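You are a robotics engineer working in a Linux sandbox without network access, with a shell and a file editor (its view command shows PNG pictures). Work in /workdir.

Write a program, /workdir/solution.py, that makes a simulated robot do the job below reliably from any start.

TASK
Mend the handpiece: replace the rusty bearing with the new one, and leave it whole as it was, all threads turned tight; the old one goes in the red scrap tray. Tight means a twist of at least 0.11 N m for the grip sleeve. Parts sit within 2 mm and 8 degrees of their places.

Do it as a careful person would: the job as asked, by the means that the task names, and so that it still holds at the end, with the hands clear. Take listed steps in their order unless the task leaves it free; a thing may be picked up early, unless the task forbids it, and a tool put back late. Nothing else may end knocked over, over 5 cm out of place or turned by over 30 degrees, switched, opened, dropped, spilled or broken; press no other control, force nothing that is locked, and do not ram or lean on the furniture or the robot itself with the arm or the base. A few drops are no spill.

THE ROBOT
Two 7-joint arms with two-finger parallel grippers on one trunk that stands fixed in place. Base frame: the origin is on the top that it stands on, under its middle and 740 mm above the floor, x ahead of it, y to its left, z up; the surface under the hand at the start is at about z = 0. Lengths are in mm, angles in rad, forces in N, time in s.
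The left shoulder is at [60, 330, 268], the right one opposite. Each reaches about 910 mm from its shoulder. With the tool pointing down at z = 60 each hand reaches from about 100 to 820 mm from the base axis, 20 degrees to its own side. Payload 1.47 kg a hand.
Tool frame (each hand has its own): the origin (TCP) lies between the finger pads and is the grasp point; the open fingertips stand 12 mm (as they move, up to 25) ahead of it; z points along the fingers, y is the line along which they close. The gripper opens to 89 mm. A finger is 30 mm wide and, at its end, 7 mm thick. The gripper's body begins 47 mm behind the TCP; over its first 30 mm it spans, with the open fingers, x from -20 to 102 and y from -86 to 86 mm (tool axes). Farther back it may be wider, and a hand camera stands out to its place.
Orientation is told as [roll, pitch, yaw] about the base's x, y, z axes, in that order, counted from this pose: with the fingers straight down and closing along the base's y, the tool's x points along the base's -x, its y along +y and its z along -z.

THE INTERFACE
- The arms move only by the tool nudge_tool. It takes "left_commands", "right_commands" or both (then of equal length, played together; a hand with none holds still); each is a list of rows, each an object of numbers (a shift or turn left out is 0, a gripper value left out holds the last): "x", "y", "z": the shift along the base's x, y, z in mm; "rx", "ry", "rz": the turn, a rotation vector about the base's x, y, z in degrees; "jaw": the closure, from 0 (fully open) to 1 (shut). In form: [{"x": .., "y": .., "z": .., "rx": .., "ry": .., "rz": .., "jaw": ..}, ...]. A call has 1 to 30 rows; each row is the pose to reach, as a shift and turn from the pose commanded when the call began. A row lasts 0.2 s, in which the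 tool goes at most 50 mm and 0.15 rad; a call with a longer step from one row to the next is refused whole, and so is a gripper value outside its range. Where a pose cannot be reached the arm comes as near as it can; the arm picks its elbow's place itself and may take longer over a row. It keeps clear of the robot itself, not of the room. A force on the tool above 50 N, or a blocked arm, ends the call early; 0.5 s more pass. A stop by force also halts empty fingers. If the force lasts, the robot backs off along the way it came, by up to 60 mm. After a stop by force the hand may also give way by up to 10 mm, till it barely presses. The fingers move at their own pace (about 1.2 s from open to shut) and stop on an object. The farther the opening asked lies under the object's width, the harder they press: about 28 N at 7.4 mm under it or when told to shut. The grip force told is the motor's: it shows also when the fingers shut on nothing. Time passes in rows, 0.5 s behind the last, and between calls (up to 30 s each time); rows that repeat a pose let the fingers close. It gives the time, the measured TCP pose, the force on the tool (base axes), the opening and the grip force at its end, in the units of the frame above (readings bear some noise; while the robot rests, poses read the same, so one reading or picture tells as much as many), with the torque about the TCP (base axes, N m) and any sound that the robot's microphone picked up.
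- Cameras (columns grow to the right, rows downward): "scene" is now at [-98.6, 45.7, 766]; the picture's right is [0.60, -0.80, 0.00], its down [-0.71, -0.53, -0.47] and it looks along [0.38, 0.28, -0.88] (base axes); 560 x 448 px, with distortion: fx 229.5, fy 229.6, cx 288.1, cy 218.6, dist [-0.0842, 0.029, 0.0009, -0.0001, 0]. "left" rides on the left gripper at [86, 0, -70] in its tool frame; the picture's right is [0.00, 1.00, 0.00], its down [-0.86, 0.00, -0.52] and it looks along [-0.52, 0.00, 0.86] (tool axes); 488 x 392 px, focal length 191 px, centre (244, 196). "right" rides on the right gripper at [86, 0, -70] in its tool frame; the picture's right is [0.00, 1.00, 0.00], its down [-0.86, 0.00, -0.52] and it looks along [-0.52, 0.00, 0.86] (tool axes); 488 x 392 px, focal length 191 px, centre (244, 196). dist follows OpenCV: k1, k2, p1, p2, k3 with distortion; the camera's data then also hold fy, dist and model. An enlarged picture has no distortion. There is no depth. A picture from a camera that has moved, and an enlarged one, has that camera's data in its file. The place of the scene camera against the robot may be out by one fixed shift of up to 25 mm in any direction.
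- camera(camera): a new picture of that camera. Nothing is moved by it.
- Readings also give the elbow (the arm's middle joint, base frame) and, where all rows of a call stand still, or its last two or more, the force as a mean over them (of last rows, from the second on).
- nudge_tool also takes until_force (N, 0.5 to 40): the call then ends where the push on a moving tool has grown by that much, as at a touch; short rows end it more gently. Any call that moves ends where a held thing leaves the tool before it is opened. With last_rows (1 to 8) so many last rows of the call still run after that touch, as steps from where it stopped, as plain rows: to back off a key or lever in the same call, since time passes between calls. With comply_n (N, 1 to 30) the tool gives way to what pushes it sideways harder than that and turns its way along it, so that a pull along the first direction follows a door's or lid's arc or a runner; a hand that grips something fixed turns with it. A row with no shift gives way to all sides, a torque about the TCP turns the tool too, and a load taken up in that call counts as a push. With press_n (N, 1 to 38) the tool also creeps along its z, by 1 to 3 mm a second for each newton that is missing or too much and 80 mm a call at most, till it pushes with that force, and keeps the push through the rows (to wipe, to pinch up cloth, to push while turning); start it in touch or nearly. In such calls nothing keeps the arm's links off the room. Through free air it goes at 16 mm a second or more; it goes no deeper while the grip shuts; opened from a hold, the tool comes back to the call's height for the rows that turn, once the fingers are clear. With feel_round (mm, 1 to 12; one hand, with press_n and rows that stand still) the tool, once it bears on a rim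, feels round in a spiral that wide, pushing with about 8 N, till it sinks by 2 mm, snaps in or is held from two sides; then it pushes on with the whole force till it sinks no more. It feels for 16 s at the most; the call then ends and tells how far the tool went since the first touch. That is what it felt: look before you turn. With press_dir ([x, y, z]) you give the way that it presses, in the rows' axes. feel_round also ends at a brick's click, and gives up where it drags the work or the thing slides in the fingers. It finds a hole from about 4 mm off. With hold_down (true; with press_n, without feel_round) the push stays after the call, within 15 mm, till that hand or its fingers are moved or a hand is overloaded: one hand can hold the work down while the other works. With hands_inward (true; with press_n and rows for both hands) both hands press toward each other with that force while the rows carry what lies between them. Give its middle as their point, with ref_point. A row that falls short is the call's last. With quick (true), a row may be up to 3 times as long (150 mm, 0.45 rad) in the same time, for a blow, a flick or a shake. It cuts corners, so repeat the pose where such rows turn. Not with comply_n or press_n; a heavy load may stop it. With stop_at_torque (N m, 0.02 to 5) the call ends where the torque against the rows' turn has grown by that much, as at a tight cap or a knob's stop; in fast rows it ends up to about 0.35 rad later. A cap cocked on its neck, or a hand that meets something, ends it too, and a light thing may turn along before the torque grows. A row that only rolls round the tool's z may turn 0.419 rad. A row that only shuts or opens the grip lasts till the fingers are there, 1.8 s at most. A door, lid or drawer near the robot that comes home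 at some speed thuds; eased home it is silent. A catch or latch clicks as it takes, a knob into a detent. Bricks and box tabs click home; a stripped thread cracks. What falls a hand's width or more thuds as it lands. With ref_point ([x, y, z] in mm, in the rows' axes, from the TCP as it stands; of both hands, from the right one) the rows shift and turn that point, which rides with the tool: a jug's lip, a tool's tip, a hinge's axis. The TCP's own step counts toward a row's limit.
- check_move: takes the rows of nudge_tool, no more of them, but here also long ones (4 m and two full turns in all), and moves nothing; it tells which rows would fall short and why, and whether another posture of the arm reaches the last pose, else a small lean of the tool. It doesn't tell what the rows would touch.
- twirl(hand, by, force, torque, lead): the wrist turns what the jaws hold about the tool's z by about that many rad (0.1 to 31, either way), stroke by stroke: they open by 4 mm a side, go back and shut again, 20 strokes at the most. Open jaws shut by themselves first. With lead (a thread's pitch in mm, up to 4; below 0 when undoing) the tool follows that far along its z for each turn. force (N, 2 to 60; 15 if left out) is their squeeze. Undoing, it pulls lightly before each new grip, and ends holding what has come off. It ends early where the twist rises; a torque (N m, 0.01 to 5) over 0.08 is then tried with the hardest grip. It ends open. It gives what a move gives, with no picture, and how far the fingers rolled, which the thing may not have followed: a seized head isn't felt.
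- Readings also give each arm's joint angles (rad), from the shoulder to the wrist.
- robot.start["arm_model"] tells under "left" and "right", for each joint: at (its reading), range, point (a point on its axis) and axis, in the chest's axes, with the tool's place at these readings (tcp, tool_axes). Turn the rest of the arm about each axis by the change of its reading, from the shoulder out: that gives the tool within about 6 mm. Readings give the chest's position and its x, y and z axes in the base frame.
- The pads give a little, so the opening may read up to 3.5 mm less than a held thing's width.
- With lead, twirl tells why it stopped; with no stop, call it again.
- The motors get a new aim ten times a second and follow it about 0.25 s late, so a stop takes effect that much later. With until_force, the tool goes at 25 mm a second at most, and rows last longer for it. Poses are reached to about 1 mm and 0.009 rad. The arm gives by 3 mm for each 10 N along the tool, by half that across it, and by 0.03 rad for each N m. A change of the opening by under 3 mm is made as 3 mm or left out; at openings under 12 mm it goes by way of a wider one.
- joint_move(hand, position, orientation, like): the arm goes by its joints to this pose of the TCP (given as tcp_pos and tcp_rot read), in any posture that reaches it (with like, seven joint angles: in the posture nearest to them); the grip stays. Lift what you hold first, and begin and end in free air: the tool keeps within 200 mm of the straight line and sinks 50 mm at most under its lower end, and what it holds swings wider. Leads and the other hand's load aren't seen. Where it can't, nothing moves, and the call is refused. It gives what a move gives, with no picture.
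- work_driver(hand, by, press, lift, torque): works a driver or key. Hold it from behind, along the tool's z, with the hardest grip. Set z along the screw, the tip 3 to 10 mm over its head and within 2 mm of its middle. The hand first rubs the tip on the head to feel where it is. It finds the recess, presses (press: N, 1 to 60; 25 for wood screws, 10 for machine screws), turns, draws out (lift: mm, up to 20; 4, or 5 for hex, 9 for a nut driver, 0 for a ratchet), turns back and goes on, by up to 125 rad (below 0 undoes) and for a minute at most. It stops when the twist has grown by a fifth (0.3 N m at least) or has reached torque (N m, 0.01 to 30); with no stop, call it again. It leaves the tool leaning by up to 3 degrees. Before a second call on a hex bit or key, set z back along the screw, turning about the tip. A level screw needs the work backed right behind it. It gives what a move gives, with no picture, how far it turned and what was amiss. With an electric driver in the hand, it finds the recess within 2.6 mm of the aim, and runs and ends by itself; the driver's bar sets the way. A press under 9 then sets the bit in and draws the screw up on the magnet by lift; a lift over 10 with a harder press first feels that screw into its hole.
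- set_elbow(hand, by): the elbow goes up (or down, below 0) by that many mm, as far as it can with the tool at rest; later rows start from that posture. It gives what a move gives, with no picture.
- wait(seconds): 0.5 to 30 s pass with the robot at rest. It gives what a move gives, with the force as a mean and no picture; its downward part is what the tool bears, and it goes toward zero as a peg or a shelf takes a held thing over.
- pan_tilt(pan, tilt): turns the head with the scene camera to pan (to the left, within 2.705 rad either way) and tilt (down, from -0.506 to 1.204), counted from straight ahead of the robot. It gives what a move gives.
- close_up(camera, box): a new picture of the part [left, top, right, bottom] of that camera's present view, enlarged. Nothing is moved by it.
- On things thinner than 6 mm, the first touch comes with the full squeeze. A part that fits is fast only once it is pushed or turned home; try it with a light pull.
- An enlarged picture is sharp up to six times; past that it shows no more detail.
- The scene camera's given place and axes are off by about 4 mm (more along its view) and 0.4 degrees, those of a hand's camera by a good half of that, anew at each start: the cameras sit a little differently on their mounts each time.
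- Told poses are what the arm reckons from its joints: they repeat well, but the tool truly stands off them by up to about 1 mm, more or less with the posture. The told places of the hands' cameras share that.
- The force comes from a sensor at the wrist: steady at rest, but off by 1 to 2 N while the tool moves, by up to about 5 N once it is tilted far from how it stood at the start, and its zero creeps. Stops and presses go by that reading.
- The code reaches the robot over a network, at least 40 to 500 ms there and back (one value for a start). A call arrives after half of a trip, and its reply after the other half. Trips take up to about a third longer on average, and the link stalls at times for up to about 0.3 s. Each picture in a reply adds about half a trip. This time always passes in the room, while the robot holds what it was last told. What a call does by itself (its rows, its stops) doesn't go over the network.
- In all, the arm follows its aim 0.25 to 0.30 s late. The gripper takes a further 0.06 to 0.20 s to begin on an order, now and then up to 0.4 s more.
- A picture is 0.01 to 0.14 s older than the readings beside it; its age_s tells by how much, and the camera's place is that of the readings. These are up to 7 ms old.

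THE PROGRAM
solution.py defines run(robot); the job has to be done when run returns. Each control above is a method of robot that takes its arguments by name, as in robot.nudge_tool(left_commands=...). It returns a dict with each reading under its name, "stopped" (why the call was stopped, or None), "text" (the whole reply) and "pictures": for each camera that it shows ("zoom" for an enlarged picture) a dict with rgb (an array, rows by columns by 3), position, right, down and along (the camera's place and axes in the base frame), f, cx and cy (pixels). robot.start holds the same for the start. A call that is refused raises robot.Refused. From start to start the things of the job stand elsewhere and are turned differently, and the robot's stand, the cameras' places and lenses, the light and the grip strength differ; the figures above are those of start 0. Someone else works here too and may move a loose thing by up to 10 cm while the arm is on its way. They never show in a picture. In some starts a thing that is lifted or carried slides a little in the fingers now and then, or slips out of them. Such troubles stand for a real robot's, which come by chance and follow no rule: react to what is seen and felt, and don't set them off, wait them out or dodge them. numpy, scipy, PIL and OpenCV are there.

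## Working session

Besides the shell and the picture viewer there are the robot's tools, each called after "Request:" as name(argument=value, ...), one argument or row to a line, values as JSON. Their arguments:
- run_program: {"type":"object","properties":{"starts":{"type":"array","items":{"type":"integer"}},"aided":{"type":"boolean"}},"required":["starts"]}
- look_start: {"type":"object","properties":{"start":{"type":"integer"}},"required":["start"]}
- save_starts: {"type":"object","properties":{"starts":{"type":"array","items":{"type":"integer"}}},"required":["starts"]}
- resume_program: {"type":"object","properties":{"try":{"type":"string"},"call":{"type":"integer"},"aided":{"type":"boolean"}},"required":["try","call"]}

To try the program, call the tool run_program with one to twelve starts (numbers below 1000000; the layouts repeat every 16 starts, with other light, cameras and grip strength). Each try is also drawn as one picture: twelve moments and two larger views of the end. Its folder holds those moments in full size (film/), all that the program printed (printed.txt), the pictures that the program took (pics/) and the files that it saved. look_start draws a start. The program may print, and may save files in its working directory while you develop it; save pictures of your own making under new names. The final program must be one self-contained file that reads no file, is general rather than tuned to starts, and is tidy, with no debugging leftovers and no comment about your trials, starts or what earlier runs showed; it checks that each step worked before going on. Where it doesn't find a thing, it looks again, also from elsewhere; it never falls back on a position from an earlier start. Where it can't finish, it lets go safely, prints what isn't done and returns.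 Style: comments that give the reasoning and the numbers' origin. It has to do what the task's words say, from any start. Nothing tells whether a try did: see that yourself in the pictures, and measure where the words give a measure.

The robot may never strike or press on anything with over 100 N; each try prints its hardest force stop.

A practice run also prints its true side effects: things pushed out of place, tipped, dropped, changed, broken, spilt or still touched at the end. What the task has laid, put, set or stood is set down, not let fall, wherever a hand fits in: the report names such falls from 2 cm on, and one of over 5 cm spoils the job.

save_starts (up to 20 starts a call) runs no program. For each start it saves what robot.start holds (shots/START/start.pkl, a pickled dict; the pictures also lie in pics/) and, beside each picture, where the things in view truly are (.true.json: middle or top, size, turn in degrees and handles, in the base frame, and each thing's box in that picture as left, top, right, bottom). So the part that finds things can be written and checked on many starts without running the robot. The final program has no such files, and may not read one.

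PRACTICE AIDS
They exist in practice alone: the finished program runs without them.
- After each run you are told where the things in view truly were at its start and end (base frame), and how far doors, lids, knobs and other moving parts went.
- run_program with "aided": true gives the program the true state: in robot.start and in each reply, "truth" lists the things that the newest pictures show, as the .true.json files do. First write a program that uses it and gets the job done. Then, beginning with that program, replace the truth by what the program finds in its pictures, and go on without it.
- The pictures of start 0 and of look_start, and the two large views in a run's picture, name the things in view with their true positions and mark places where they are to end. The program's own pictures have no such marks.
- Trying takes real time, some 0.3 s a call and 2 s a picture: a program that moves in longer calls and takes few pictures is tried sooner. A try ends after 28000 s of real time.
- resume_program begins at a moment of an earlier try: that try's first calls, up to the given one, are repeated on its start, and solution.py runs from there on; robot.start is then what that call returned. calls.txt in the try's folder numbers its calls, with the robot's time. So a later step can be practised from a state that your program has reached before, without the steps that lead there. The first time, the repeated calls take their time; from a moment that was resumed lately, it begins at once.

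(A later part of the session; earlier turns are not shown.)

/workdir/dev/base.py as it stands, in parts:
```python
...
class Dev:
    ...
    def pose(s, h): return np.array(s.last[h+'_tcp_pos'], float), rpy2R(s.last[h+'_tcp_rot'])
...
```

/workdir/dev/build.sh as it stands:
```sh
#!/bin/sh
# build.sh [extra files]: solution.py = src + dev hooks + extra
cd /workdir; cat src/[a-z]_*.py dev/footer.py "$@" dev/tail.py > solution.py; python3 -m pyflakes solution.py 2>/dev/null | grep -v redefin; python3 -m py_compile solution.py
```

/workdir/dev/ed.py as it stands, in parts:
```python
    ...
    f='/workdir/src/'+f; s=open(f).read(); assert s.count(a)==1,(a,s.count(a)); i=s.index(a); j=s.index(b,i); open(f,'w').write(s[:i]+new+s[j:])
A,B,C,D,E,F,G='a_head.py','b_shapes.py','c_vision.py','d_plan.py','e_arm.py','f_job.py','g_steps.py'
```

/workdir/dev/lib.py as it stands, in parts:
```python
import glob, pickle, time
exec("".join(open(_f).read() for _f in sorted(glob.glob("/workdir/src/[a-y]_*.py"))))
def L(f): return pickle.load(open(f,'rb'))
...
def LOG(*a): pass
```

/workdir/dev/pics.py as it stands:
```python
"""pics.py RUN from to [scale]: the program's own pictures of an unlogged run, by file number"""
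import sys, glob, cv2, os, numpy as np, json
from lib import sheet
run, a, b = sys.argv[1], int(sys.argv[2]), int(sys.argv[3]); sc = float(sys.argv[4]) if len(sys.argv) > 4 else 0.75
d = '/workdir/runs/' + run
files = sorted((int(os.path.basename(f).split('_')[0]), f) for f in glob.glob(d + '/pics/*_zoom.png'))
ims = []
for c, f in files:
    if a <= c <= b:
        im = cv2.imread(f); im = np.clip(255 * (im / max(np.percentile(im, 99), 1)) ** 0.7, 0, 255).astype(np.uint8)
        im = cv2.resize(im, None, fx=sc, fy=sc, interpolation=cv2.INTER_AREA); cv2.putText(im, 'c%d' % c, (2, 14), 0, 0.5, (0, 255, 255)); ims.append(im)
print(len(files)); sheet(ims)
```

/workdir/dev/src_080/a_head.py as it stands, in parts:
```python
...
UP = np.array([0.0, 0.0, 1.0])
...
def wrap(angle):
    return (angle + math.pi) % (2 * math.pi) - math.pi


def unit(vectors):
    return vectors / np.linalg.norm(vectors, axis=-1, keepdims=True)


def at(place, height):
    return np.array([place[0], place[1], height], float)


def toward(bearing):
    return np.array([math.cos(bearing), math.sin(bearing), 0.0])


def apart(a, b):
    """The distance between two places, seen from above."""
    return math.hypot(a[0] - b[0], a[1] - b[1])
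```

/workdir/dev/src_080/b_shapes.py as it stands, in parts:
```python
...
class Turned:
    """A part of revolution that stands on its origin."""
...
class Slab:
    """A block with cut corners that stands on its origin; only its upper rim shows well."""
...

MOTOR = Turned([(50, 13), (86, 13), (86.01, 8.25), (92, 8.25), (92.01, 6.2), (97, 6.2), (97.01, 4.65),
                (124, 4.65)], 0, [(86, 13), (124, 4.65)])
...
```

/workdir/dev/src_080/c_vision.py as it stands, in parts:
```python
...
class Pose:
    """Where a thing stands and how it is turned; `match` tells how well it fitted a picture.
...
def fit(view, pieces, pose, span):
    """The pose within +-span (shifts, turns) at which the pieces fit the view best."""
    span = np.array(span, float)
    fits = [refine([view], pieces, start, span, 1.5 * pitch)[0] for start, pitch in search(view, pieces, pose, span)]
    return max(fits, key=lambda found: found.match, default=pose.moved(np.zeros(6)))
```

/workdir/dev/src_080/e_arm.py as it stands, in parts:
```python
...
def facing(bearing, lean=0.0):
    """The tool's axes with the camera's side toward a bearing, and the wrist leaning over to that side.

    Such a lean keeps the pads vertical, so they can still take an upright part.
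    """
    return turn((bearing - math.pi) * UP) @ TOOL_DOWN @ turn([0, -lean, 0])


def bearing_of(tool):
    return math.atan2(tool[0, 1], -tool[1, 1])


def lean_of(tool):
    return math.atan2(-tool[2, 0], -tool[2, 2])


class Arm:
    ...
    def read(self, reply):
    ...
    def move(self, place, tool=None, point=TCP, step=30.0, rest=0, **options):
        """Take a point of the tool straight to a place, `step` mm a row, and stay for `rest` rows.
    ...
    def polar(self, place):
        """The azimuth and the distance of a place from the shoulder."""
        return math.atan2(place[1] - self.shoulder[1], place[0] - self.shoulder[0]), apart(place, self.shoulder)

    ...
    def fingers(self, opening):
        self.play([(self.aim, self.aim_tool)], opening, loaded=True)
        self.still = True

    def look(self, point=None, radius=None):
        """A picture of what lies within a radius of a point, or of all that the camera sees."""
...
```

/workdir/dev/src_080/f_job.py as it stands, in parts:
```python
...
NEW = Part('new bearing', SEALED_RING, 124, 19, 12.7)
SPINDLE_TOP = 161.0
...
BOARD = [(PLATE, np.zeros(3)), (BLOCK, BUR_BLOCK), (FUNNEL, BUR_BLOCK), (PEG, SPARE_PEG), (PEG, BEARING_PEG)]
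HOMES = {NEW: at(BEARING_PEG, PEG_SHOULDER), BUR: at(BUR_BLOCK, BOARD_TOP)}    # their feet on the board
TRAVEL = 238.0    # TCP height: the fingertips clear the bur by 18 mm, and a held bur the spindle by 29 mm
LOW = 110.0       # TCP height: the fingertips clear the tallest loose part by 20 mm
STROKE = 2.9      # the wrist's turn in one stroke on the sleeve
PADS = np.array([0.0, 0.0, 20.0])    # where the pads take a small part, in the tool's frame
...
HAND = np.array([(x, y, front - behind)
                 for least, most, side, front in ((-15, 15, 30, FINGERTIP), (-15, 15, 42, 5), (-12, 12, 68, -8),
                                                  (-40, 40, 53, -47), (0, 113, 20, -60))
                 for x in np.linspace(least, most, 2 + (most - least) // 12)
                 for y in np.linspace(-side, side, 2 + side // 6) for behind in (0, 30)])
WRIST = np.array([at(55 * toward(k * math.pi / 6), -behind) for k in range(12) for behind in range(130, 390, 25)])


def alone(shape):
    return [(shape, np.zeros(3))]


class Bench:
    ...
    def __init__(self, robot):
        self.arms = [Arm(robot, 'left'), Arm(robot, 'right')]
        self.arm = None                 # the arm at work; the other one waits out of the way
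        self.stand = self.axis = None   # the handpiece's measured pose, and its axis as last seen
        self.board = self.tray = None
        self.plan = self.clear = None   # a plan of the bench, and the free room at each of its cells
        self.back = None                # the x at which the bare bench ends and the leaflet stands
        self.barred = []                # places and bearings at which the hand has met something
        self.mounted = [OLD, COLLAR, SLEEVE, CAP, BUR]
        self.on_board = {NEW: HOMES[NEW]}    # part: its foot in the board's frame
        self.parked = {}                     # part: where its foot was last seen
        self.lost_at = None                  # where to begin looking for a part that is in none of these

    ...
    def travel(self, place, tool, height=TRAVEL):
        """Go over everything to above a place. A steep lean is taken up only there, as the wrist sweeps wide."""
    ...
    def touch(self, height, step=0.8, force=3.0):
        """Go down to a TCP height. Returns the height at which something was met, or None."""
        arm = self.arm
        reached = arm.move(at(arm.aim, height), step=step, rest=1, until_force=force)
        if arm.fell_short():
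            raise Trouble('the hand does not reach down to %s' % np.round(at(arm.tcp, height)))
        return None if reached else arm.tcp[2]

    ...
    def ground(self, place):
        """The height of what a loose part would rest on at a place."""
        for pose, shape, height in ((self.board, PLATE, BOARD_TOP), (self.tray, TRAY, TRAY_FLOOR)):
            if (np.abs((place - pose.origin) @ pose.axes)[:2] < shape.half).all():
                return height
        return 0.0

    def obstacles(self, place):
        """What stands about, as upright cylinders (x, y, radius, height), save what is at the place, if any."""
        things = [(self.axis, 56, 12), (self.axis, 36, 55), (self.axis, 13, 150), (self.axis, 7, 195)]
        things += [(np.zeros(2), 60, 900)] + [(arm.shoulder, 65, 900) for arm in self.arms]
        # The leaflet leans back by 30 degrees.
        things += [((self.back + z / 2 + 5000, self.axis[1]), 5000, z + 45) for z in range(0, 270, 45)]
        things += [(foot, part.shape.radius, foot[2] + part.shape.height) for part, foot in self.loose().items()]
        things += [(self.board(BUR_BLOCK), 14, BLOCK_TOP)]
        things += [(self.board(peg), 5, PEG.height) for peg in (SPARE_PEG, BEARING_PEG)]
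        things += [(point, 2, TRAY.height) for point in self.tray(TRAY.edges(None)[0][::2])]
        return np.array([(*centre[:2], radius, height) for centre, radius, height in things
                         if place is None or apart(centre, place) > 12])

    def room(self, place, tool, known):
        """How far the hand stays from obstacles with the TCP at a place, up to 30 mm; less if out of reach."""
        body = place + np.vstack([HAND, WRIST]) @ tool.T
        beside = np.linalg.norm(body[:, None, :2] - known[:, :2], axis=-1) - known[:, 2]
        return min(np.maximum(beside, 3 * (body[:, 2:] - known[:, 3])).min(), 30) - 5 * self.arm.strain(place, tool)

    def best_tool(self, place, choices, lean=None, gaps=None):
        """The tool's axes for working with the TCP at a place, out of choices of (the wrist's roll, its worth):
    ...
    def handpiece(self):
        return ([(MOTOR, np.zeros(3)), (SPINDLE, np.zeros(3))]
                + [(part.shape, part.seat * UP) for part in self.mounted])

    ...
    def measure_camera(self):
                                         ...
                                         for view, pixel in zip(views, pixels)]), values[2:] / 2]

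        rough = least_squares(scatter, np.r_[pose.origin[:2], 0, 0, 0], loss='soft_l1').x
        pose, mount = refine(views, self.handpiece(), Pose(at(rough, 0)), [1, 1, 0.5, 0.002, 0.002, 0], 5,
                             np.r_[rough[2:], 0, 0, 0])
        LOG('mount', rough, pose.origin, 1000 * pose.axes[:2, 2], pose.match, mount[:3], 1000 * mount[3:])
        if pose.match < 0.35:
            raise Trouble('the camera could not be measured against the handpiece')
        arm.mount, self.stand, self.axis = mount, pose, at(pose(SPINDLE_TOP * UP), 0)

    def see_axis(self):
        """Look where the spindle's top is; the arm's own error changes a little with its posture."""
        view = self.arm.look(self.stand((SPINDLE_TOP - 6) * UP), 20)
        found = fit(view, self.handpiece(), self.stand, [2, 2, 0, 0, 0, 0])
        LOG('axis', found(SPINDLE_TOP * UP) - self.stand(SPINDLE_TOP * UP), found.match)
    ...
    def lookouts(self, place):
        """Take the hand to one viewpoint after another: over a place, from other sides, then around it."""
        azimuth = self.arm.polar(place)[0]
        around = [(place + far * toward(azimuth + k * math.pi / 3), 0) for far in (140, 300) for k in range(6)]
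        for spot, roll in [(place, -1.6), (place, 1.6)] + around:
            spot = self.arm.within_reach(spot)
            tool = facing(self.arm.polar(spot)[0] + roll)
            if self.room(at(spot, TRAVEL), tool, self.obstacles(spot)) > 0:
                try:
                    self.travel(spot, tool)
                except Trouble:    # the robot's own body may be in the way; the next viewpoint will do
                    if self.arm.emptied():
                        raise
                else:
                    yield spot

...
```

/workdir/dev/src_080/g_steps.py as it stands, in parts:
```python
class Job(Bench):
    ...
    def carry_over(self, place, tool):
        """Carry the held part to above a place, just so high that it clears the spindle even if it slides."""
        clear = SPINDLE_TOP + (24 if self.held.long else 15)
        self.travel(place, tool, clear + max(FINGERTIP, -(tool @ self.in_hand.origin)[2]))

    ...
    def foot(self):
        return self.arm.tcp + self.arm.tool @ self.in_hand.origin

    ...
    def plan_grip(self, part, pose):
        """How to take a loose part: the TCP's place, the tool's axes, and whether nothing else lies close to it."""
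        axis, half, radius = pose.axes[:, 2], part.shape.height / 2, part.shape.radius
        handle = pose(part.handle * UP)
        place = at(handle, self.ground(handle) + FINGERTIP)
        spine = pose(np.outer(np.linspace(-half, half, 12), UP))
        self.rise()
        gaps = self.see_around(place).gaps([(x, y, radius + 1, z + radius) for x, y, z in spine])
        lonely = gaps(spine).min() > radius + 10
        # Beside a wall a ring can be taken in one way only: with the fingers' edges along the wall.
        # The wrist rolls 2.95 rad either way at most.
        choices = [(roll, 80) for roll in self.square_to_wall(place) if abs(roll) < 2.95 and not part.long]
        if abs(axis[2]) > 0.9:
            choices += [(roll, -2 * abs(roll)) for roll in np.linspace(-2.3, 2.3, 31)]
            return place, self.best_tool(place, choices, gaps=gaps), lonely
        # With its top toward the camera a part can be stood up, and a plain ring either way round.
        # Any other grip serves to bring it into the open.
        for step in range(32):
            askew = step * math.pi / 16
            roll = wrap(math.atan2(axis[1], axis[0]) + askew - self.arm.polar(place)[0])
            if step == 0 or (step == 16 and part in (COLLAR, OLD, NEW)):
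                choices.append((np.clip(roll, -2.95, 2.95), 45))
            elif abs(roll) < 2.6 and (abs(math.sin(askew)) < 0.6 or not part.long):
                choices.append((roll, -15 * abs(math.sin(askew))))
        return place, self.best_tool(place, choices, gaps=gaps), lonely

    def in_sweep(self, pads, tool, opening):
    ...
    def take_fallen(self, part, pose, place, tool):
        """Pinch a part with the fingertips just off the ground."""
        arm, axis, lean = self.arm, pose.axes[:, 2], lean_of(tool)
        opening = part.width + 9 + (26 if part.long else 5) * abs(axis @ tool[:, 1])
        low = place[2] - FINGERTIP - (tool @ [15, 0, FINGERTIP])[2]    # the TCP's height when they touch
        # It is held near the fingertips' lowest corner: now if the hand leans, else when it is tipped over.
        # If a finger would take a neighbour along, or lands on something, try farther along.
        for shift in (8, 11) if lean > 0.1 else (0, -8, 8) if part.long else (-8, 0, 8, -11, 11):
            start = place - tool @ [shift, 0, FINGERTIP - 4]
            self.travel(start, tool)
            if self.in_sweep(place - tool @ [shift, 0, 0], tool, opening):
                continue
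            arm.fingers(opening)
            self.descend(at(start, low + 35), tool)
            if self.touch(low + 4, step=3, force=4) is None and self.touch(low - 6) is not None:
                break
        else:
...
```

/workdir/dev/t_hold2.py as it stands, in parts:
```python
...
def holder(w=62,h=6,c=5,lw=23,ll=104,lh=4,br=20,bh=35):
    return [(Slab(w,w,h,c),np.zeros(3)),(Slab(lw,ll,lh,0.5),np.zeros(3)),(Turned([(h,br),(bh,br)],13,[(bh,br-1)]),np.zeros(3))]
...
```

```bash
cd /workdir; cat > /tmp/e.py <<'E'
def rep(f,a,b):
    s=open('/workdir/src/'+f).read(); assert s.count(a)==1,(f,a,s.count(a)); open('/workdir/src/'+f,'w').write(s.replace(a,b))
rep('b_shapes.py',"MOTOR = Turned(","BASE = Slab(64, 64, 6, 6)    # the holder's plate,\nLUGS = Slab(24, 108, 4, 1)    # and the two lugs by which it is bolted down\nMOTOR = Turned(")
rep('f_job.py',"HOMES = {NEW","HOLDER_FEET = np.array([(x, y, 0) for x in (-20, 20) for y in (-20, 20)] + [(0, -42, 0), (0, 42, 0)])    # corners, lugs\nHOMES = {NEW")
rep('f_job.py',"STROKE = 2.9 ","BESIDE = 57.0     # nearer than this to the handpiece's axis, a part lies beside the holder's plate\nSTROKE = 2.9 ")
rep('f_job.py',"        self.board = self.tray = None\n","        self.holder = self.board = self.tray = None\n")
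rep('f_job.py',"        things = [(self.axis, 56, 12), (self.axis, 36, 55), (self.axis, 13, 150), (self.axis, 7, 195)]\n",
"        things = [(self.axis, 33, 38), (self.axis, 13, 150), (self.axis, 7, 195)]    # boss with screw, handpiece, bur\n        things += [(foot, 13, 8) for foot in self.holder(HOLDER_FEET)]\n")
rep('f_job.py',"at(pose(SPINDLE_TOP * UP), 0)\n\n    def see_axis","""at(pose(SPINDLE_TOP * UP), 0)
        pieces = alone(BASE) + alone(LUGS) + self.handpiece()
        self.holder = fit(arm.look(self.axis, 70), pieces, Pose(self.axis), [0, 0, 0, 0, 0, math.pi / 2])
        LOG('holder yaw', math.degrees(math.atan2(self.holder.axes[1, 0], self.holder.axes[0, 0])), self.holder.match)

    def see_axis""")
rep('f_job.py',"""            tool = facing(self.arm.polar(spot)[0] + roll)
            self.travel(spot, tool)
            if apart(spot, self.axis) > 20""","""            bearing = self.arm.polar(spot)[0] + roll
            inward = wrap(bearing - math.atan2(self.axis[1] - spot[1], self.axis[0] - spot[0]))
            if apart(spot, self.axis) < self.arm.lens[0] and abs(inward) < 0.6:    # the handpiece would hide the part
                bearing += math.copysign(0.6, inward) - inward
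            tool = facing(bearing)
            self.travel(spot, tool)
            if apart(spot, self.axis) > 20""")
rep('g_steps.py',"""        if abs(axis[2]) > 0.9:
            choices += [(roll, -2 * abs(roll)) for roll in np.linspace(-2.3, 2.3, 31)]
            return place, self.best_tool(place, choices, gaps=gaps), lonely
""","""        # Beside the holder the hand keeps outward, and takes the part with the inner edges of its fingers.
        hand = place + 10 * unit(at(place - self.axis, 0)) * (apart(place, self.axis) < BESIDE)
        if abs(axis[2]) > 0.9:
            choices += [(roll, -2 * abs(roll)) for roll in np.linspace(-2.9, 2.9, 39)]
            return place, self.best_tool(hand, choices, gaps=gaps), lonely
""")
rep('g_steps.py',"""            elif abs(roll) < 2.6 and (abs(math.sin(askew)) < 0.6 or not part.long):
                choices.append((roll, -15 * abs(math.sin(askew))))
        return place, self.best_tool(place, choices, gaps=gaps), lonely
""","""            elif abs(roll) < 2.95 and (abs(math.sin(askew)) < 0.6 or not part.long):
                choices.append((roll, -15 * abs(math.sin(askew))))
        return place, self.best_tool(hand, choices, gaps=gaps), lonely
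""")
rep('g_steps.py',"""        for shift in (8, 11) if lean > 0.1 else (0, -8, 8) if part.long else (-8, 0, 8, -11, 11):
""","""        shifts = (8, 11) if lean > 0.1 else (0, -8, 8) if part.long else (-8, 0, 8, -11, 11)
        for shift in (-8, -11) if apart(place, self.axis) < BESIDE else shifts:
""")
E
./py /tmp/e.py; cat > dev/t_near.py <<'E'
import sys; sys.path.insert(0,'/workdir/dev')
from lib import *
arm=object.__new__(Arm); arm.shoulder=np.array([60,330,268.]); arm.spare=6; arm.sign=1
arm2=object.__new__(Arm); arm2.shoulder=np.array([60,-330,268.])
j=object.__new__(Job); j.arm=arm; j.arms=[arm,arm2]; j.axis=np.array([300,170,0.]); j.holder=Pose(j.axis); j.back=490; j.barred=[]; j.parked={}; j.on_board={}
j.board=Pose([200,400,0]); j.tray=Pose([150,0,0])
for x,y in [(38.5,0),(42,0),(48,0),(55,0),(38.5,15),(38.5,25),(34,34),(25,38.5),(19,38.5),(19,50),(-38.5,0),(-38.5,20),(-34,34),(-25,38.5),(34,-34),(-34,-34),(58,0),(65,0)]:
    place=j.axis+[x,y,25]; near=apart(place,j.axis)<BESIDE
    hand=place+10*unit(at(place-j.axis,0))*near
    t=j.best_tool(hand,[(r,-2*abs(r)) for r in np.linspace(-2.9,2.9,39)])
    known=j.obstacles(hand)
    rs=[j.room(place-t@[s,0,21]+UP*0,t,known[known[:,3]>40]) for s in ((-8,-11) if near else (8,11) if lean_of(t)>0.1 else (-8,0))]
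    print((x,y),'bearing %.0f (radial %.0f) lean %.2f room %.1f'%(math.degrees(bearing_of(t)),math.degrees(math.atan2(y,x)),lean_of(t),j.room(hand,t,known)),np.round(rs,1))
E
./py dev/t_near.py
```

```text
(38.5, 0) bearing -3 (radial 0) lean -0.00 room -3.8 [-5.4 -2.7]
(42, 0) bearing -11 (radial 0) lean -0.00 room -1.2 [-3.5 -0.6]
(48, 0) bearing -11 (radial 0) lean -0.00 room 4.0 [1.9 2.5]
(55, 0) bearing -19 (radial 0) lean -0.00 room 8.3 [ 7. 10.]
(38.5, 15) bearing 9 (radial 21) lean -0.00 room -1.6 [-4.1 -1.3]
(38.5, 25) bearing 19 (radial 33) lean -0.00 room 0.9 [0.5 3.4]
(34, 34) bearing 30 (radial 45) lean -0.00 room 0.9 [2.1 5. ]
(25, 38.5) bearing 39 (radial 57) lean -0.00 room -2.1 [-1.1  1.9]
(19, 38.5) bearing 47 (radial 64) lean -0.00 room -7.0 [-2.5  0.1]
(19, 50) bearing 49 (radial 69) lean -0.00 room 0.6 [5.2 8.2]
(-38.5, 0) bearing -180 (radial 180) lean -0.00 room -2.8 [-4.3 -1.9]
(-38.5, 20) bearing 167 (radial 153) lean -0.00 room -0.8 [-1.8  1. ]
(-34, 34) bearing 135 (radial 135) lean 0.04 room -0.4 [0.2 3.2]
(-25, 38.5) bearing 138 (radial 123) lean -0.00 room -1.8 [0.7 3.5]
(34, -34) bearing -36 (radial -45) lean -0.00 room 2.2 [0.9 1.6]
(-34, -34) bearing -150 (radial -135) lean -0.00 room 0.9 [2.2 5.1]
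(58, 0) bearing -11 (radial 0) lean -0.00 room 4.0 [7.7 4. ]
(65, 0) bearing -19 (radial 0) lean -0.00 room 8.3 [15.8  8.3]
```

```bash
cd /workdir; cat > /tmp/e.py <<'E'
def rep(f,a,b):
    s=open('/workdir/src/'+f).read(); assert s.count(a)==1,(f,a,s.count(a)); open('/workdir/src/'+f,'w').write(s.replace(a,b))
rep('f_job.py',"""WRIST = np.array([at(55 * toward(k * math.pi / 6), -behind) for k in range(12) for behind in range(130, 390, 25)])
""","""CORE, WRIST_RADIUS = np.outer(np.arange(130, 390, 25), -UP), 55.0    # the wrist is a cylinder about this line
WRIST = np.vstack([CORE + WRIST_RADIUS * toward(k * math.pi / 6) for k in range(12)])
""")
rep('f_job.py',"""        body = place + np.vstack([HAND, WRIST]) @ tool.T
        beside = np.linalg.norm(body[:, None, :2] - known[:, :2], axis=-1) - known[:, 2]
""","""        body = place + np.vstack([CORE, WRIST, HAND]) @ tool.T
        beside = np.linalg.norm(body[:, None, :2] - known[:, :2], axis=-1) - known[:, 2]
        beside[:len(CORE)] -= WRIST_RADIUS    # else the thin spindle would find room within it
""")
E
./py /tmp/e.py; ./py dev/t_near.py
```

```text
(38.5, 0) bearing -3 (radial 0) lean 0.08 room -3.1 [-3.5 -0.5]
(42, 0) bearing -2 (radial 0) lean 0.08 room 0.4 [0. 3.]
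(48, 0) bearing -11 (radial 0) lean 0.04 room 1.1 [-0.2  2.8]
(55, 0) bearing -28 (radial 0) lean -0.00 room 3.0 [0.2 2.9]
(38.5, 15) bearing 9 (radial 21) lean 0.08 room -1.8 [-1.  2.]
(38.5, 25) bearing 28 (radial 33) lean 0.04 room -0.9 [-2.1  0.9]
(34, 34) bearing 38 (radial 45) lean 0.04 room 1.0 [0. 3.]
(25, 38.5) bearing 39 (radial 57) lean 0.04 room -3.0 [-2.6  0.3]
(19, 38.5) bearing 21 (radial 64) lean -0.00 room -9.1 [-12.9 -10.7]
(19, 50) bearing 49 (radial 69) lean -0.00 room 0.6 [-0.9  1.9]
(-38.5, 0) bearing -180 (radial 180) lean 0.08 room -3.1 [-3.5 -0.5]
(-38.5, 20) bearing 176 (radial 153) lean 0.08 room -2.0 [0.3 3.1]
(-34, 34) bearing 135 (radial 135) lean 0.04 room -0.4 [0.1 3.1]
(-25, 38.5) bearing 138 (radial 123) lean 0.04 room -2.8 [-2.4  0.5]
(34, -34) bearing -36 (radial -45) lean 0.04 room 1.2 [-0.   2.9]
(-34, -34) bearing -142 (radial -135) lean 0.04 room 1.0 [0. 3.]
(58, 0) bearing -11 (radial 0) lean 0.04 room 1.1 [9.8 1.9]
(65, 0) bearing -28 (radial 0) lean -0.00 room 3.0 [10.2  3. ]
```

```bash
cd /workdir; cat > dev/near.py <<'E'

# ---- dev: let parts fall beside the holder ----
import random as _rnd
_NEAR = dict(parts=['dust cap', 'collar', 'rusty bearing', 'new bearing'], seed=0, stop=4)
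_done = set()
def _near(j, part):
    if part.name in _done or part.name not in _NEAR['parts']: return
    _done.add(part.name); arm = j.arm
    rng = _rnd.Random(_NEAR['seed'] + int(10 * j.axis[0]) + len(part.name))
    for _ in range(200):
        a = rng.uniform(-math.pi, math.pi); d = rng.uniform(40, 50)
        local = d * toward(a)
        if abs(local[0]) < 24 or np.abs(local).max() < 39: continue
        p = j.holder(local); b = math.atan2(*(p - j.axis)[1::-1])
        if abs(wrap(b - arm.polar(p)[0])) > 2.5: continue
        tool = facing(b, rng.choice([0.3, 0.6])); goal = at(p, rng.uniform(10, 18)) - tool @ j.in_hand.origin
        known = j.obstacles(p); known = known[(np.hypot(*(known[:, :2] - j.axis[:2]).T) > 45) | (known[:, 3] > 40)]
        if j.ground(p) == 0 and j.room(goal, tool, known) > 0: break
    else:
        LOG('@@@@ no place'); return
    j.carry_over(goal, tool); j.touch(goal[2], step=6, force=5)
    LOG('@@@@ dropping', part.name, j.foot(), local)
    h = arm.holding; arm.holding = 0
    arm.fingers(part.width + 10); arm.move(at(arm.aim, TRAVEL)); arm.holding = h
    arm.fingers(0)
_to = Job.take_off
def _to2(self, part):
    _to(self, part); _near(self, part)
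Job.take_off = _to2
_fe = Job.fetch
def _fe2(self, part):
    _fe(self, part)
    if part is NEW: _near(self, part)
Job.fetch = _fe2
_res = RESUME
def RESUME(job, steps):
    return _res(job, steps)[:-_NEAR['stop'] or None]
E
dev/build.sh dev/near.py; cat dev/tail.py
```

```text
_run = run
def run(robot):
    import traceback
    try: _run(_Spy(robot))
    except Exception as e:
        LOG(traceback.format_exc()); print('EXC', repr(e)[:200])
```

Request:
run_program(
  starts=[152,153,154,156,157,161],
  aided=true,
)

```text
start 152: the program ran to its end; ended at 3936 s after 1331 calls; force stops 0; side effects: none; picture: runs/081_start152/film.png
truly, at the start (base frame, mm): new bearing middle [211.0, 295.0, 21.0], turned -84.0 degrees; grip sleeve middle [265.0, 172.0, 118.0], turned -90.0 degrees; dust cap middle [265.0, 172.0, 156.0], turned -90.0 degrees; scrap top [302.0, 82.0, 4.0], turned -132.0 degrees
truly, at the end (base frame, mm): new bearing middle [211.0, 295.0, 21.0], turned -84.0 degrees; grip sleeve middle [265.0, 172.0, 118.0], turned -90.0 degrees; dust cap middle [304.0, 189.0, 6.0], turned -22.0 degrees; scrap top [302.0, 82.0, 4.0], turned -132.0 degrees; parts board middle [229.0, 275.0, 13.0], turned -84.0 degrees
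Stopped: the dust cap was not found. Not done: take off the dust cap; take off the grip sleeve; take off the collar; take off the rusty bearing; fit the new bearing.

start 153: the program ran to its end; ended at 4167 s after 1301 calls; force stops 0; side effects: none; picture: runs/081_start153/film.png
truly, at the start (base frame, mm): trimming bur middle [165.0, 172.0, 169.0], turned -90.0 degrees; grip sleeve middle [165.0, 172.0, 118.0], turned -90.0 degrees; dust cap middle [165.0, 172.0, 156.0], turned -90.0 degrees; scrap top [223.0, 96.0, 4.0], turned -143.0 degrees; handpiece leaflet middle [507.0, 167.0, 133.0], turned -90.0 degrees
truly, at the end (base frame, mm): trimming bur middle [90.0, 181.0, 36.0], turned -89.0 degrees; grip sleeve middle [165.0, 172.0, 118.0], turned -90.0 degrees; dust cap middle [228.0, 154.0, 6.0], turned -101.0 degrees; scrap top [223.0, 96.0, 4.0], turned -143.0 degrees; red post middle [314.0, -386.0, 50.0], turned -90.0 degrees; lower articulator frame middle [200.0, -270.0, 14.0], turned -90.0 degrees; articulator leaflet middle [529.0, -270.0, 133.0], turned -90.0 degrees; cross bar middle [335.0, -270.0, 4.0], turned -90.0 degrees; upper articulator frame middle [303.0, -100.0, 10.0], turned -90.0 degrees; black mounting plate middle [150.0, -152.0, 7.0], turned -90.0 degrees; pin table middle [266.0, -386.0, 15.0], turned -90.0 degrees; yellow lower cast middle [149.0, -57.0, 17.0], turned -90.0 degrees; plaster mould middle [155.0, -651.0, 14.0], turned -90.0 degrees; guide pin middle [314.0, -554.0, 61.0], turned -90.0 degrees; gold flask bottom middle [155.0, -773.0, 17.0], turned -90.0 degrees
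Stopped: the hand was stopped on its way to [ 275. -216.  238.]. Not done: take off the dust cap; take off the grip sleeve; take off the collar; take off the rusty bearing; fit the new bearing.

start 154: the program ran to its end; ended at 4122 s after 1448 calls; force stops 0; side effects: none; picture: runs/081_start154/film.png
truly, at the start (base frame, mm): trimming bur middle [265.0, 222.0, 169.0], turned -90.0 degrees; grip sleeve middle [265.0, 222.0, 118.0], turned -90.0 degrees; dust cap middle [265.0, 222.0, 156.0], turned -90.0 degrees; scrap top [180.0, 204.0, 4.0], turned -161.0 degrees; yellow lower cast middle [249.0, -7.0, 17.0], turned -90.0 degrees
truly, at the end (base frame, mm): grip sleeve middle [265.0, 222.0, 120.0], turned 21.0 degrees; dust cap middle [479.0, 330.0, 5.0], turned -162.0 degrees; scrap top [180.0, 204.0, 4.0], turned -161.0 degrees; articulator leaflet middle [629.0, -220.0, 133.0], turned -90.0 degrees; upper articulator frame middle [403.0, -50.0, 10.0], turned -90.0 degrees; cross bar middle [435.0, -220.0, 4.0], turned -90.0 degrees; red post middle [414.0, -336.0, 50.0], turned -90.0 degrees; lower articulator frame middle [300.0, -220.0, 14.0], turned -90.0 degrees
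Stopped: the dust cap was not found. Not done: take off the dust cap; take off the grip sleeve; take off the collar; take off the rusty bearing; fit the new bearing.

start 156: the program ran to its end; ended at 1711 s after 671 calls; force stops 0; side effects: none; picture: runs/081_start156/film.png
truly, at the start (base frame, mm): trimming bur middle [265.0, 172.0, 169.0], turned -90.0 degrees; grip sleeve middle [265.0, 172.0, 118.0], turned -90.0 degrees; dust cap middle [265.0, 172.0, 156.0], turned -90.0 degrees; scrap top [265.0, 59.0, 4.0], turned -90.0 degrees; red scrap tray middle [265.0, 59.0, 10.0], turned -90.0 degrees; yellow lower cast middle [249.0, -57.0, 17.0], turned -90.0 degrees; upper articulator frame middle [403.0, -100.0, 10.0], turned -90.0 degrees; handpiece leaflet middle [584.0, 172.0, 133.0], turned -90.0 degrees; parts board middle [374.0, 221.0, 13.0], turned -85.0 degrees; black mounting plate middle [250.0, -152.0, 7.0], turned -90.0 degrees
truly, at the end (base frame, mm): new bearing middle [356.0, 242.0, 21.0], turned -86.0 degrees; trimming bur middle [393.0, 223.0, 36.0], turned -99.0 degrees; grip sleeve middle [265.0, 172.0, 118.0], turned -90.0 degrees; dust cap middle [320.0, 168.0, 6.0], turned 44.0 degrees; scrap top [265.0, 59.0, 4.0], turned -90.0 degrees; parts board middle [374.0, 221.0, 13.0], turned -86.0 degrees; handpiece leaflet middle [584.0, 172.0, 133.0], turned -90.0 degrees; red scrap tray middle [265.0, 59.0, 10.0], turned -90.0 degrees
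Stopped: there is no room for the hand at [315. 173.  60.]. Not done: take off the dust cap; take off the grip sleeve; take off the collar; take off the rusty bearing; fit the new bearing.

start 157: the program ran to its end; ended at 4868 s after 1640 calls; force stops 0; side effects: none; picture: runs/081_start157/film.png
truly, at the start (base frame, mm): trimming bur middle [265.0, 222.0, 169.0], turned -90.0 degrees; grip sleeve middle [265.0, 222.0, 118.0], turned -90.0 degrees; dust cap middle [265.0, 222.0, 156.0], turned -90.0 degrees; scrap top [351.0, 201.0, 4.0], turned -133.0 degrees; parts board middle [310.0, 336.0, 13.0], turned -105.0 degrees
truly, at the end (base frame, mm): trimming bur middle [330.0, 331.0, 36.0], turned -64.0 degrees; grip sleeve middle [265.0, 222.0, 120.0], turned 21.0 degrees; dust cap middle [313.0, 226.0, 6.0], turned -59.0 degrees; scrap top [351.0, 201.0, 4.0], turned -133.0 degrees; lower articulator frame middle [300.0, -220.0, 14.0], turned -90.0 degrees; black mounting plate middle [250.0, -102.0, 7.0], turned -90.0 degrees; orange mounting plate middle [255.0, -345.0, 15.0], turned -90.0 degrees; yellow lower cast middle [249.0, -7.0, 17.0], turned -90.0 degrees; red post middle [414.0, -336.0, 50.0], turned -90.0 degrees; pin table middle [366.0, -336.0, 15.0], turned -90.0 degrees; cross bar middle [435.0, -220.0, 4.0], turned -90.0 degrees; upper articulator frame middle [403.0, -50.0, 10.0], turned -90.0 degrees; blue upper cast middle [254.0, -445.0, 21.0], turned -90.0 degrees; parts board middle [390.0, -420.0, 18.0], turned -90.0 degrees; joint cap middle [366.0, -462.0, 16.0], turned -90.0 degrees; rest rod middle [414.0, -462.0, 30.0], turned -90.0 degrees
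Stopped: the hand was stopped on its way to [ 227. -208.  238.]. Not done: take off the dust cap; take off the grip sleeve; take off the collar; take off the rusty bearing; fit the new bearing.

start 161: the program ran to its end; ended at 1374 s after 628 calls; force stops 0; side effects: none; picture: runs/081_start161/film.png
truly, at the start (base frame, mm): new bearing middle [214.0, 293.0, 21.0], turned -110.0 degrees; grip sleeve middle [265.0, 172.0, 118.0], turned -90.0 degrees; dust cap middle [265.0, 172.0, 156.0], turned -90.0 degrees; scrap top [187.0, 152.0, 4.0], turned -180.0 degrees
truly, at the end (base frame, mm): new bearing middle [265.0, 172.0, 127.0], turned -39.0 degrees; trimming bur middle [240.0, 260.0, 36.0], turned -127.0 degrees; grip sleeve middle [358.0, 240.0, 32.0], turned -52.0 degrees; dust cap middle [381.0, 137.0, 5.0], turned 75.0 degrees; scrap top [187.0, 152.0, 4.0], turned -180.0 degrees; red scrap tray middle [187.0, 152.0, 10.0], turned -180.0 degrees; parts board middle [221.0, 267.0, 13.0], turned -110.0 degrees; handpiece leaflet middle [586.0, 171.0, 133.0], turned -90.0 degrees
Done: the new bearing is in, the handpiece is whole and tight, the old bearing is in the tray.
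```

```bash
cd /workdir; for s in 152 153 154 156 157 161; do echo "=== $s"; grep -E "@@@@|TROUBLE|holder yaw|fallen|====|TRUE.*(dust cap|collar)" runs/081_start$s/log.txt | cut -c1-220 | head -24; done
```

```text
=== 152
   TRUE new bearing [211, 295, 21] tilt 0; grip sleeve [265, 172, 118] tilt 0; dust cap [265, 172, 156] tilt 0; scrap [302, 82, 4] tilt None
==== step survey 5
==== step measure_camera 5
holder yaw -0.15 0.79
==== step remove bur 5
==== step remove dust cap 5
   TRUE dust cap [265, 172, 162] tilt 0
   TRUE dust cap [266, 171, 166] tilt 0
   TRUE dust cap [265, 172, 163] tilt 2
   TRUE dust cap [266, 172, 168] tilt 2
   TRUE dust cap [266, 172, 181] tilt 2
   TRUE dust cap [312, 191, 181] tilt 15
   TRUE dust cap [311, 192, 16] tilt 15
@@@@ dropping dust cap [310.56, 190.9, 10.64] [45.05, 18.9, 0.0]
   TRUE dust cap [304, 189, 6] tilt 90
TROUBLE the part has left the fingers
==== step remove dust cap 4
   TRUE brass collar [265, 172, 133] tilt 0
TROUBLE the hand was stopped on its way to [ 229. -259.  238.]
==== step remove dust cap 3
TROUBLE the hand was stopped on its way to [ 228. -260.  238.]
==== step remove dust cap 2
TROUBLE the hand was stopped on its way to [ 228. -260.  238.]
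==== step remove dust cap 1
=== 153
   TRUE trimming bur [165, 172, 169] tilt 0; grip sleeve [165, 172, 118] tilt 0; dust cap [165, 172, 156] tilt 0; scrap [223, 96, 4] tilt None; handpiece leaflet [507, 167, 133] tilt 0
==== step survey 5
==== step measure_camera 5
holder yaw 0.25 0.79
==== step remove bur 5
==== step remove dust cap 5
   TRUE dust cap [165, 172, 163] tilt 0
   TRUE dust cap [165, 172, 164] tilt 0
   TRUE dust cap [165, 172, 169] tilt 0
   TRUE dust cap [165, 172, 181] tilt 0
   TRUE dust cap [208, 159, 184] tilt 34
   TRUE dust cap [208, 158, 25] tilt 34; lower articulator frame [200, -270, 14] tilt 0; cross bar [335, -270, 4] tilt 0
@@@@ dropping dust cap [205.97, 158.98, 21.12] [39.77, -12.08, 0.0]
   TRUE dust cap [228, 154, 6] tilt 90
TROUBLE the part has left the fingers
==== step remove dust cap 4
TROUBLE the hand was stopped on its way to [ 59. -20. 238.]
==== step remove dust cap 3
TROUBLE the hand was stopped on its way to [ 126. -123.  238.]
==== step remove dust cap 2
TROUBLE the dust cap was not found
==== step remove dust cap 1
TROUBLE the hand was stopped on its way to [ 126. -123.  238.]
==== step remove dust cap 0
=== 154
   TRUE trimming bur [265, 222, 169] tilt 0; grip sleeve [265, 222, 118] tilt 0; dust cap [265, 222, 156] tilt 0; scrap [180, 204, 4] tilt None; yellow lower cast [249, -7, 17] tilt 0
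==== step survey 5
==== step measure_camera 5
holder yaw -0.06 0.79
==== step remove bur 5
==== step remove dust cap 5
   TRUE grip sleeve [265, 222, 120] tilt 0; dust cap [265, 222, 157] tilt 0
   TRUE dust cap [265, 222, 158] tilt 0
   TRUE dust cap [265, 222, 159] tilt 0
   TRUE dust cap [265, 222, 161] tilt 0
   TRUE dust cap [265, 222, 169] tilt 0
   TRUE dust cap [265, 222, 181] tilt 0
   TRUE dust cap [308, 203, 182] tilt 17
   TRUE dust cap [386, 184, 7] tilt 109; lower articulator frame [300, -220, 14] tilt 0; cross bar [435, -220, 4] tilt 0
TROUBLE the part has left the fingers
   TRUE dust cap [393, 184, 6] tilt 90
==== step remove dust cap 4
   TRUE dust cap [393, 184, 20] tilt 90
   TRUE dust cap [392, 184, 33] tilt 90
fallen dust cap lonely False plumb True squared True ahead 1.0
   TRUE dust cap [393, 184, 219] tilt 90
   TRUE dust cap [384, 281, 50] tilt 68
TROUBLE the part has left the fingers
   TRUE dust cap [416, 260, 16] tilt 175
=== 156
   TRUE trimming bur [265, 172, 169] tilt 0; grip sleeve [265, 172, 118] tilt 0; dust cap [265, 172, 156] tilt 0; scrap [265, 59, 4] tilt None; red scrap tray [265, 59, 10] tilt 0; yellow lower cast [249, -57, 17] tilt 0
==== step survey 5
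==== step measure_camera 5
holder yaw -0.02 0.79
==== step remove bur 5
==== step remove dust cap 5
   TRUE dust cap [265, 172, 163] tilt 0
   TRUE dust cap [266, 171, 166] tilt 0
   TRUE dust cap [265, 172, 167] tilt 0
   TRUE dust cap [265, 172, 168] tilt 0
   TRUE dust cap [265, 172, 169] tilt 0
   TRUE dust cap [265, 172, 181] tilt 0
   TRUE dust cap [311, 147, 182] tilt 18
   TRUE dust cap [311, 147, 20] tilt 17; lower articulator frame [300, -270, 14] tilt 0; cross bar [435, -270, 4] tilt 0
@@@@ dropping dust cap [310.22, 146.45, 14.33] [43.77, -23.9, 0.0]
   TRUE dust cap [320, 168, 6] tilt 90
TROUBLE the part has left the fingers
==== step remove dust cap 4
TROUBLE the dust cap was not found
==== step remove dust cap 3
TROUBLE there is no room for the hand at [316. 173.  60.]
==== step remove dust cap 2
TROUBLE there is no room for the hand at [316. 173.  60.]
==== step remove dust cap 1
=== 157
   TRUE trimming bur [265, 222, 169] tilt 0; grip sleeve [265, 222, 118] tilt 0; dust cap [265, 222, 156] tilt 0; scrap [351, 201, 4] tilt None; parts board [310, 336, 13] tilt 0
==== step survey 5
==== step measure_camera 5
holder yaw -0.32 0.8
==== step remove bur 5
==== step remove dust cap 5
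   TRUE grip sleeve [265, 222, 120] tilt 0; dust cap [265, 222, 157] tilt 0
   TRUE dust cap [265, 222, 158] tilt 0
   TRUE dust cap [265, 222, 159] tilt 0
   TRUE dust cap [265, 222, 161] tilt 0
   TRUE dust cap [265, 221, 169] tilt 0
   TRUE dust cap [265, 222, 181] tilt 0
   TRUE dust cap [311, 245, 181] tilt 17
   TRUE dust cap [311, 245, 21] tilt 17
@@@@ dropping dust cap [309.46, 244.61, 15.61] [44.42, 22.66, 0.0]
   TRUE dust cap [313, 226, 6] tilt 90
TROUBLE the part has left the fingers
==== step remove dust cap 4
TROUBLE the hand was stopped on its way to [ 228. -208.  238.]
==== step remove dust cap 3
TROUBLE the hand was stopped on its way to [ 226. -215.  238.]
==== step remove dust cap 2
TROUBLE the hand was stopped on its way to [ 226. -215.  238.]
==== step remove dust cap 1
=== 161
   TRUE new bearing [214, 293, 21] tilt 0; grip sleeve [265, 172, 118] tilt 0; dust cap [265, 172, 156] tilt 0; scrap [187, 152, 4] tilt None
==== step survey 5
==== step measure_camera 5
holder yaw -0.14 0.79
==== step remove bur 5
==== step remove dust cap 5
   TRUE grip sleeve [265, 172, 120] tilt 0; dust cap [265, 172, 157] tilt 0
   TRUE dust cap [265, 172, 158] tilt 0
   TRUE dust cap [265, 172, 159] tilt 0
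   TRUE dust cap [265, 172, 161] tilt 0
   TRUE dust cap [265, 172, 169] tilt 0
   TRUE dust cap [265, 172, 180] tilt 0
   TRUE dust cap [307, 173, 182] tilt 17
   TRUE dust cap [307, 173, 27] tilt 17; lower articulator frame [300, -270, 14] tilt 0
@@@@ dropping dust cap [306.1, 172.88, 21.69] [40.85, 1.33, 0.0]
   TRUE dust cap [353, 154, 6] tilt 90
TROUBLE the part has left the fingers
==== step remove dust cap 4
   TRUE dust cap [352, 154, 6] tilt 90
   TRUE dust cap [352, 154, 20] tilt 90
   TRUE dust cap [353, 154, 33] tilt 90
fallen dust cap lonely False plumb True squared True ahead 1.0
   TRUE dust cap [352, 155, 218] tilt 90
   TRUE dust cap [380, 142, 217] tilt 90
```

```bash
cd /workdir; cp -r src dev/src_081; cp dev/src_080/*.py src/; cp dev/final_080.py solution.py; cmp solution.py runs/080_start152/solution.py && echo "same file as in run 080"; grep -c -E "LOG|#DEV|pickle|open\(" solution.py; awk 'length>120' solution.py | wc -l; for s in $(seq 152 163); do echo "$s $(grep -c close_up runs/080_start$s/calls.txt) $(tail -1 runs/080_start$s/printed.txt | cut -c1-50)"; done
```

```text
same file as in run 080
0
0
152 72 Done: the new bearing is in, the handpiece is whol
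153 70 Done: the new bearing is in, the handpiece is whol
154 71 Done: the new bearing is in, the handpiece is whol
155 91 Done: the new bearing is in, the handpiece is whol
156 70 Done: the new bearing is in, the handpiece is whol
157 72 Done: the new bearing is in, the handpiece is whol
158 71 Done: the new bearing is in, the handpiece is whol
159 73 Done: the new bearing is in, the handpiece is whol
160 71 Done: the new bearing is in, the handpiece is whol
161 497 Stopped: the collar was not found. Not done: take 
162 70 Done: the new bearing is in, the handpiece is whol
163 86 Done: the new bearing is in, the handpiece is whol
```

Request:
run_program(
  starts=[152],
  aided=true,
)

```text
start 152: the program ran to its end; ended at 933 s after 451 calls; force stops 0; side effects: none; picture: runs/082_start152/film.png
truly, at the start (base frame, mm): new bearing middle [211.0, 295.0, 21.0], turned -84.0 degrees; grip sleeve middle [265.0, 172.0, 118.0], turned -90.0 degrees; dust cap middle [265.0, 172.0, 156.0], turned -90.0 degrees; scrap top [302.0, 82.0, 4.0], turned -132.0 degrees
truly, at the end (base frame, mm): new bearing middle [265.0, 172.0, 127.0], turned -74.0 degrees; trimming bur middle [265.0, 172.0, 169.0], turned -57.0 degrees; grip sleeve middle [265.0, 172.0, 118.0], turned 98.0 degrees; dust cap middle [265.0, 172.0, 156.0], turned -114.0 degrees; scrap top [302.0, 82.0, 4.0], turned -132.0 degrees; red scrap tray middle [302.0, 82.0, 10.0], turned -132.0 degrees; parts board middle [229.0, 275.0, 13.0], turned -84.0 degrees; handpiece leaflet middle [584.0, 172.0, 133.0], turned -90.0 degrees
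Done: the new bearing is in, the handpiece is whole and tight, the old bearing is in the tray.
```

```bash
cd /workdir; cat dev/ends.py; timeout 60 ./py dev/ends.py 080 152; ls -l pics/ends.png; timeout 60 ./py dev/pics.py 080_start155 0 9999 0.34; cp pics/m.png pics/m155.png; timeout 60 ./py dev/pics.py 080_start163 0 9999 0.34; cp pics/m.png pics/m163.png
```

```text
import sys; sys.path.insert(0, '/workdir/dev')
import glob, cv2, numpy as np
# last program picture (bur seated) and the picture of the old bearing in the tray, for each try
rows = []
for s in range(int(sys.argv[2]), int(sys.argv[2]) + 12):
    d = '/workdir/runs/%s_start%d' % (sys.argv[1], s)
    files = sorted(glob.glob(d + '/pics/*_zoom.png'))
    def red(f):
        im = cv2.resize(cv2.imread(f), (60, 48)).astype(float)
        return np.mean((im[..., 2] > 1.35 * im[..., 1]) & (im[..., 2] > 1.35 * im[..., 0]))
    tray = [f for f in files if red(f) > 0.45][-1]
    ims = []
    for f in (files[-1], tray):
        im = cv2.imread(f); im = np.clip(255 * (im / max(np.percentile(im, 99), 1)) ** 0.7, 0, 255).astype(np.uint8)
        im = cv2.resize(im, (293, 235), interpolation=cv2.INTER_AREA); cv2.putText(im, str(s), (2, 14), 0, 0.5, (0, 255, 255)); ims.append(im)
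    rows.append(np.vstack(ims))
cv2.imwrite('/workdir/pics/ends.png', np.vstack([np.hstack(rows[:6]), np.hstack(rows[6:])]))
-rw-r--r-- 1 agent agent 2344434 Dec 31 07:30 pics/ends.png
91
86
```

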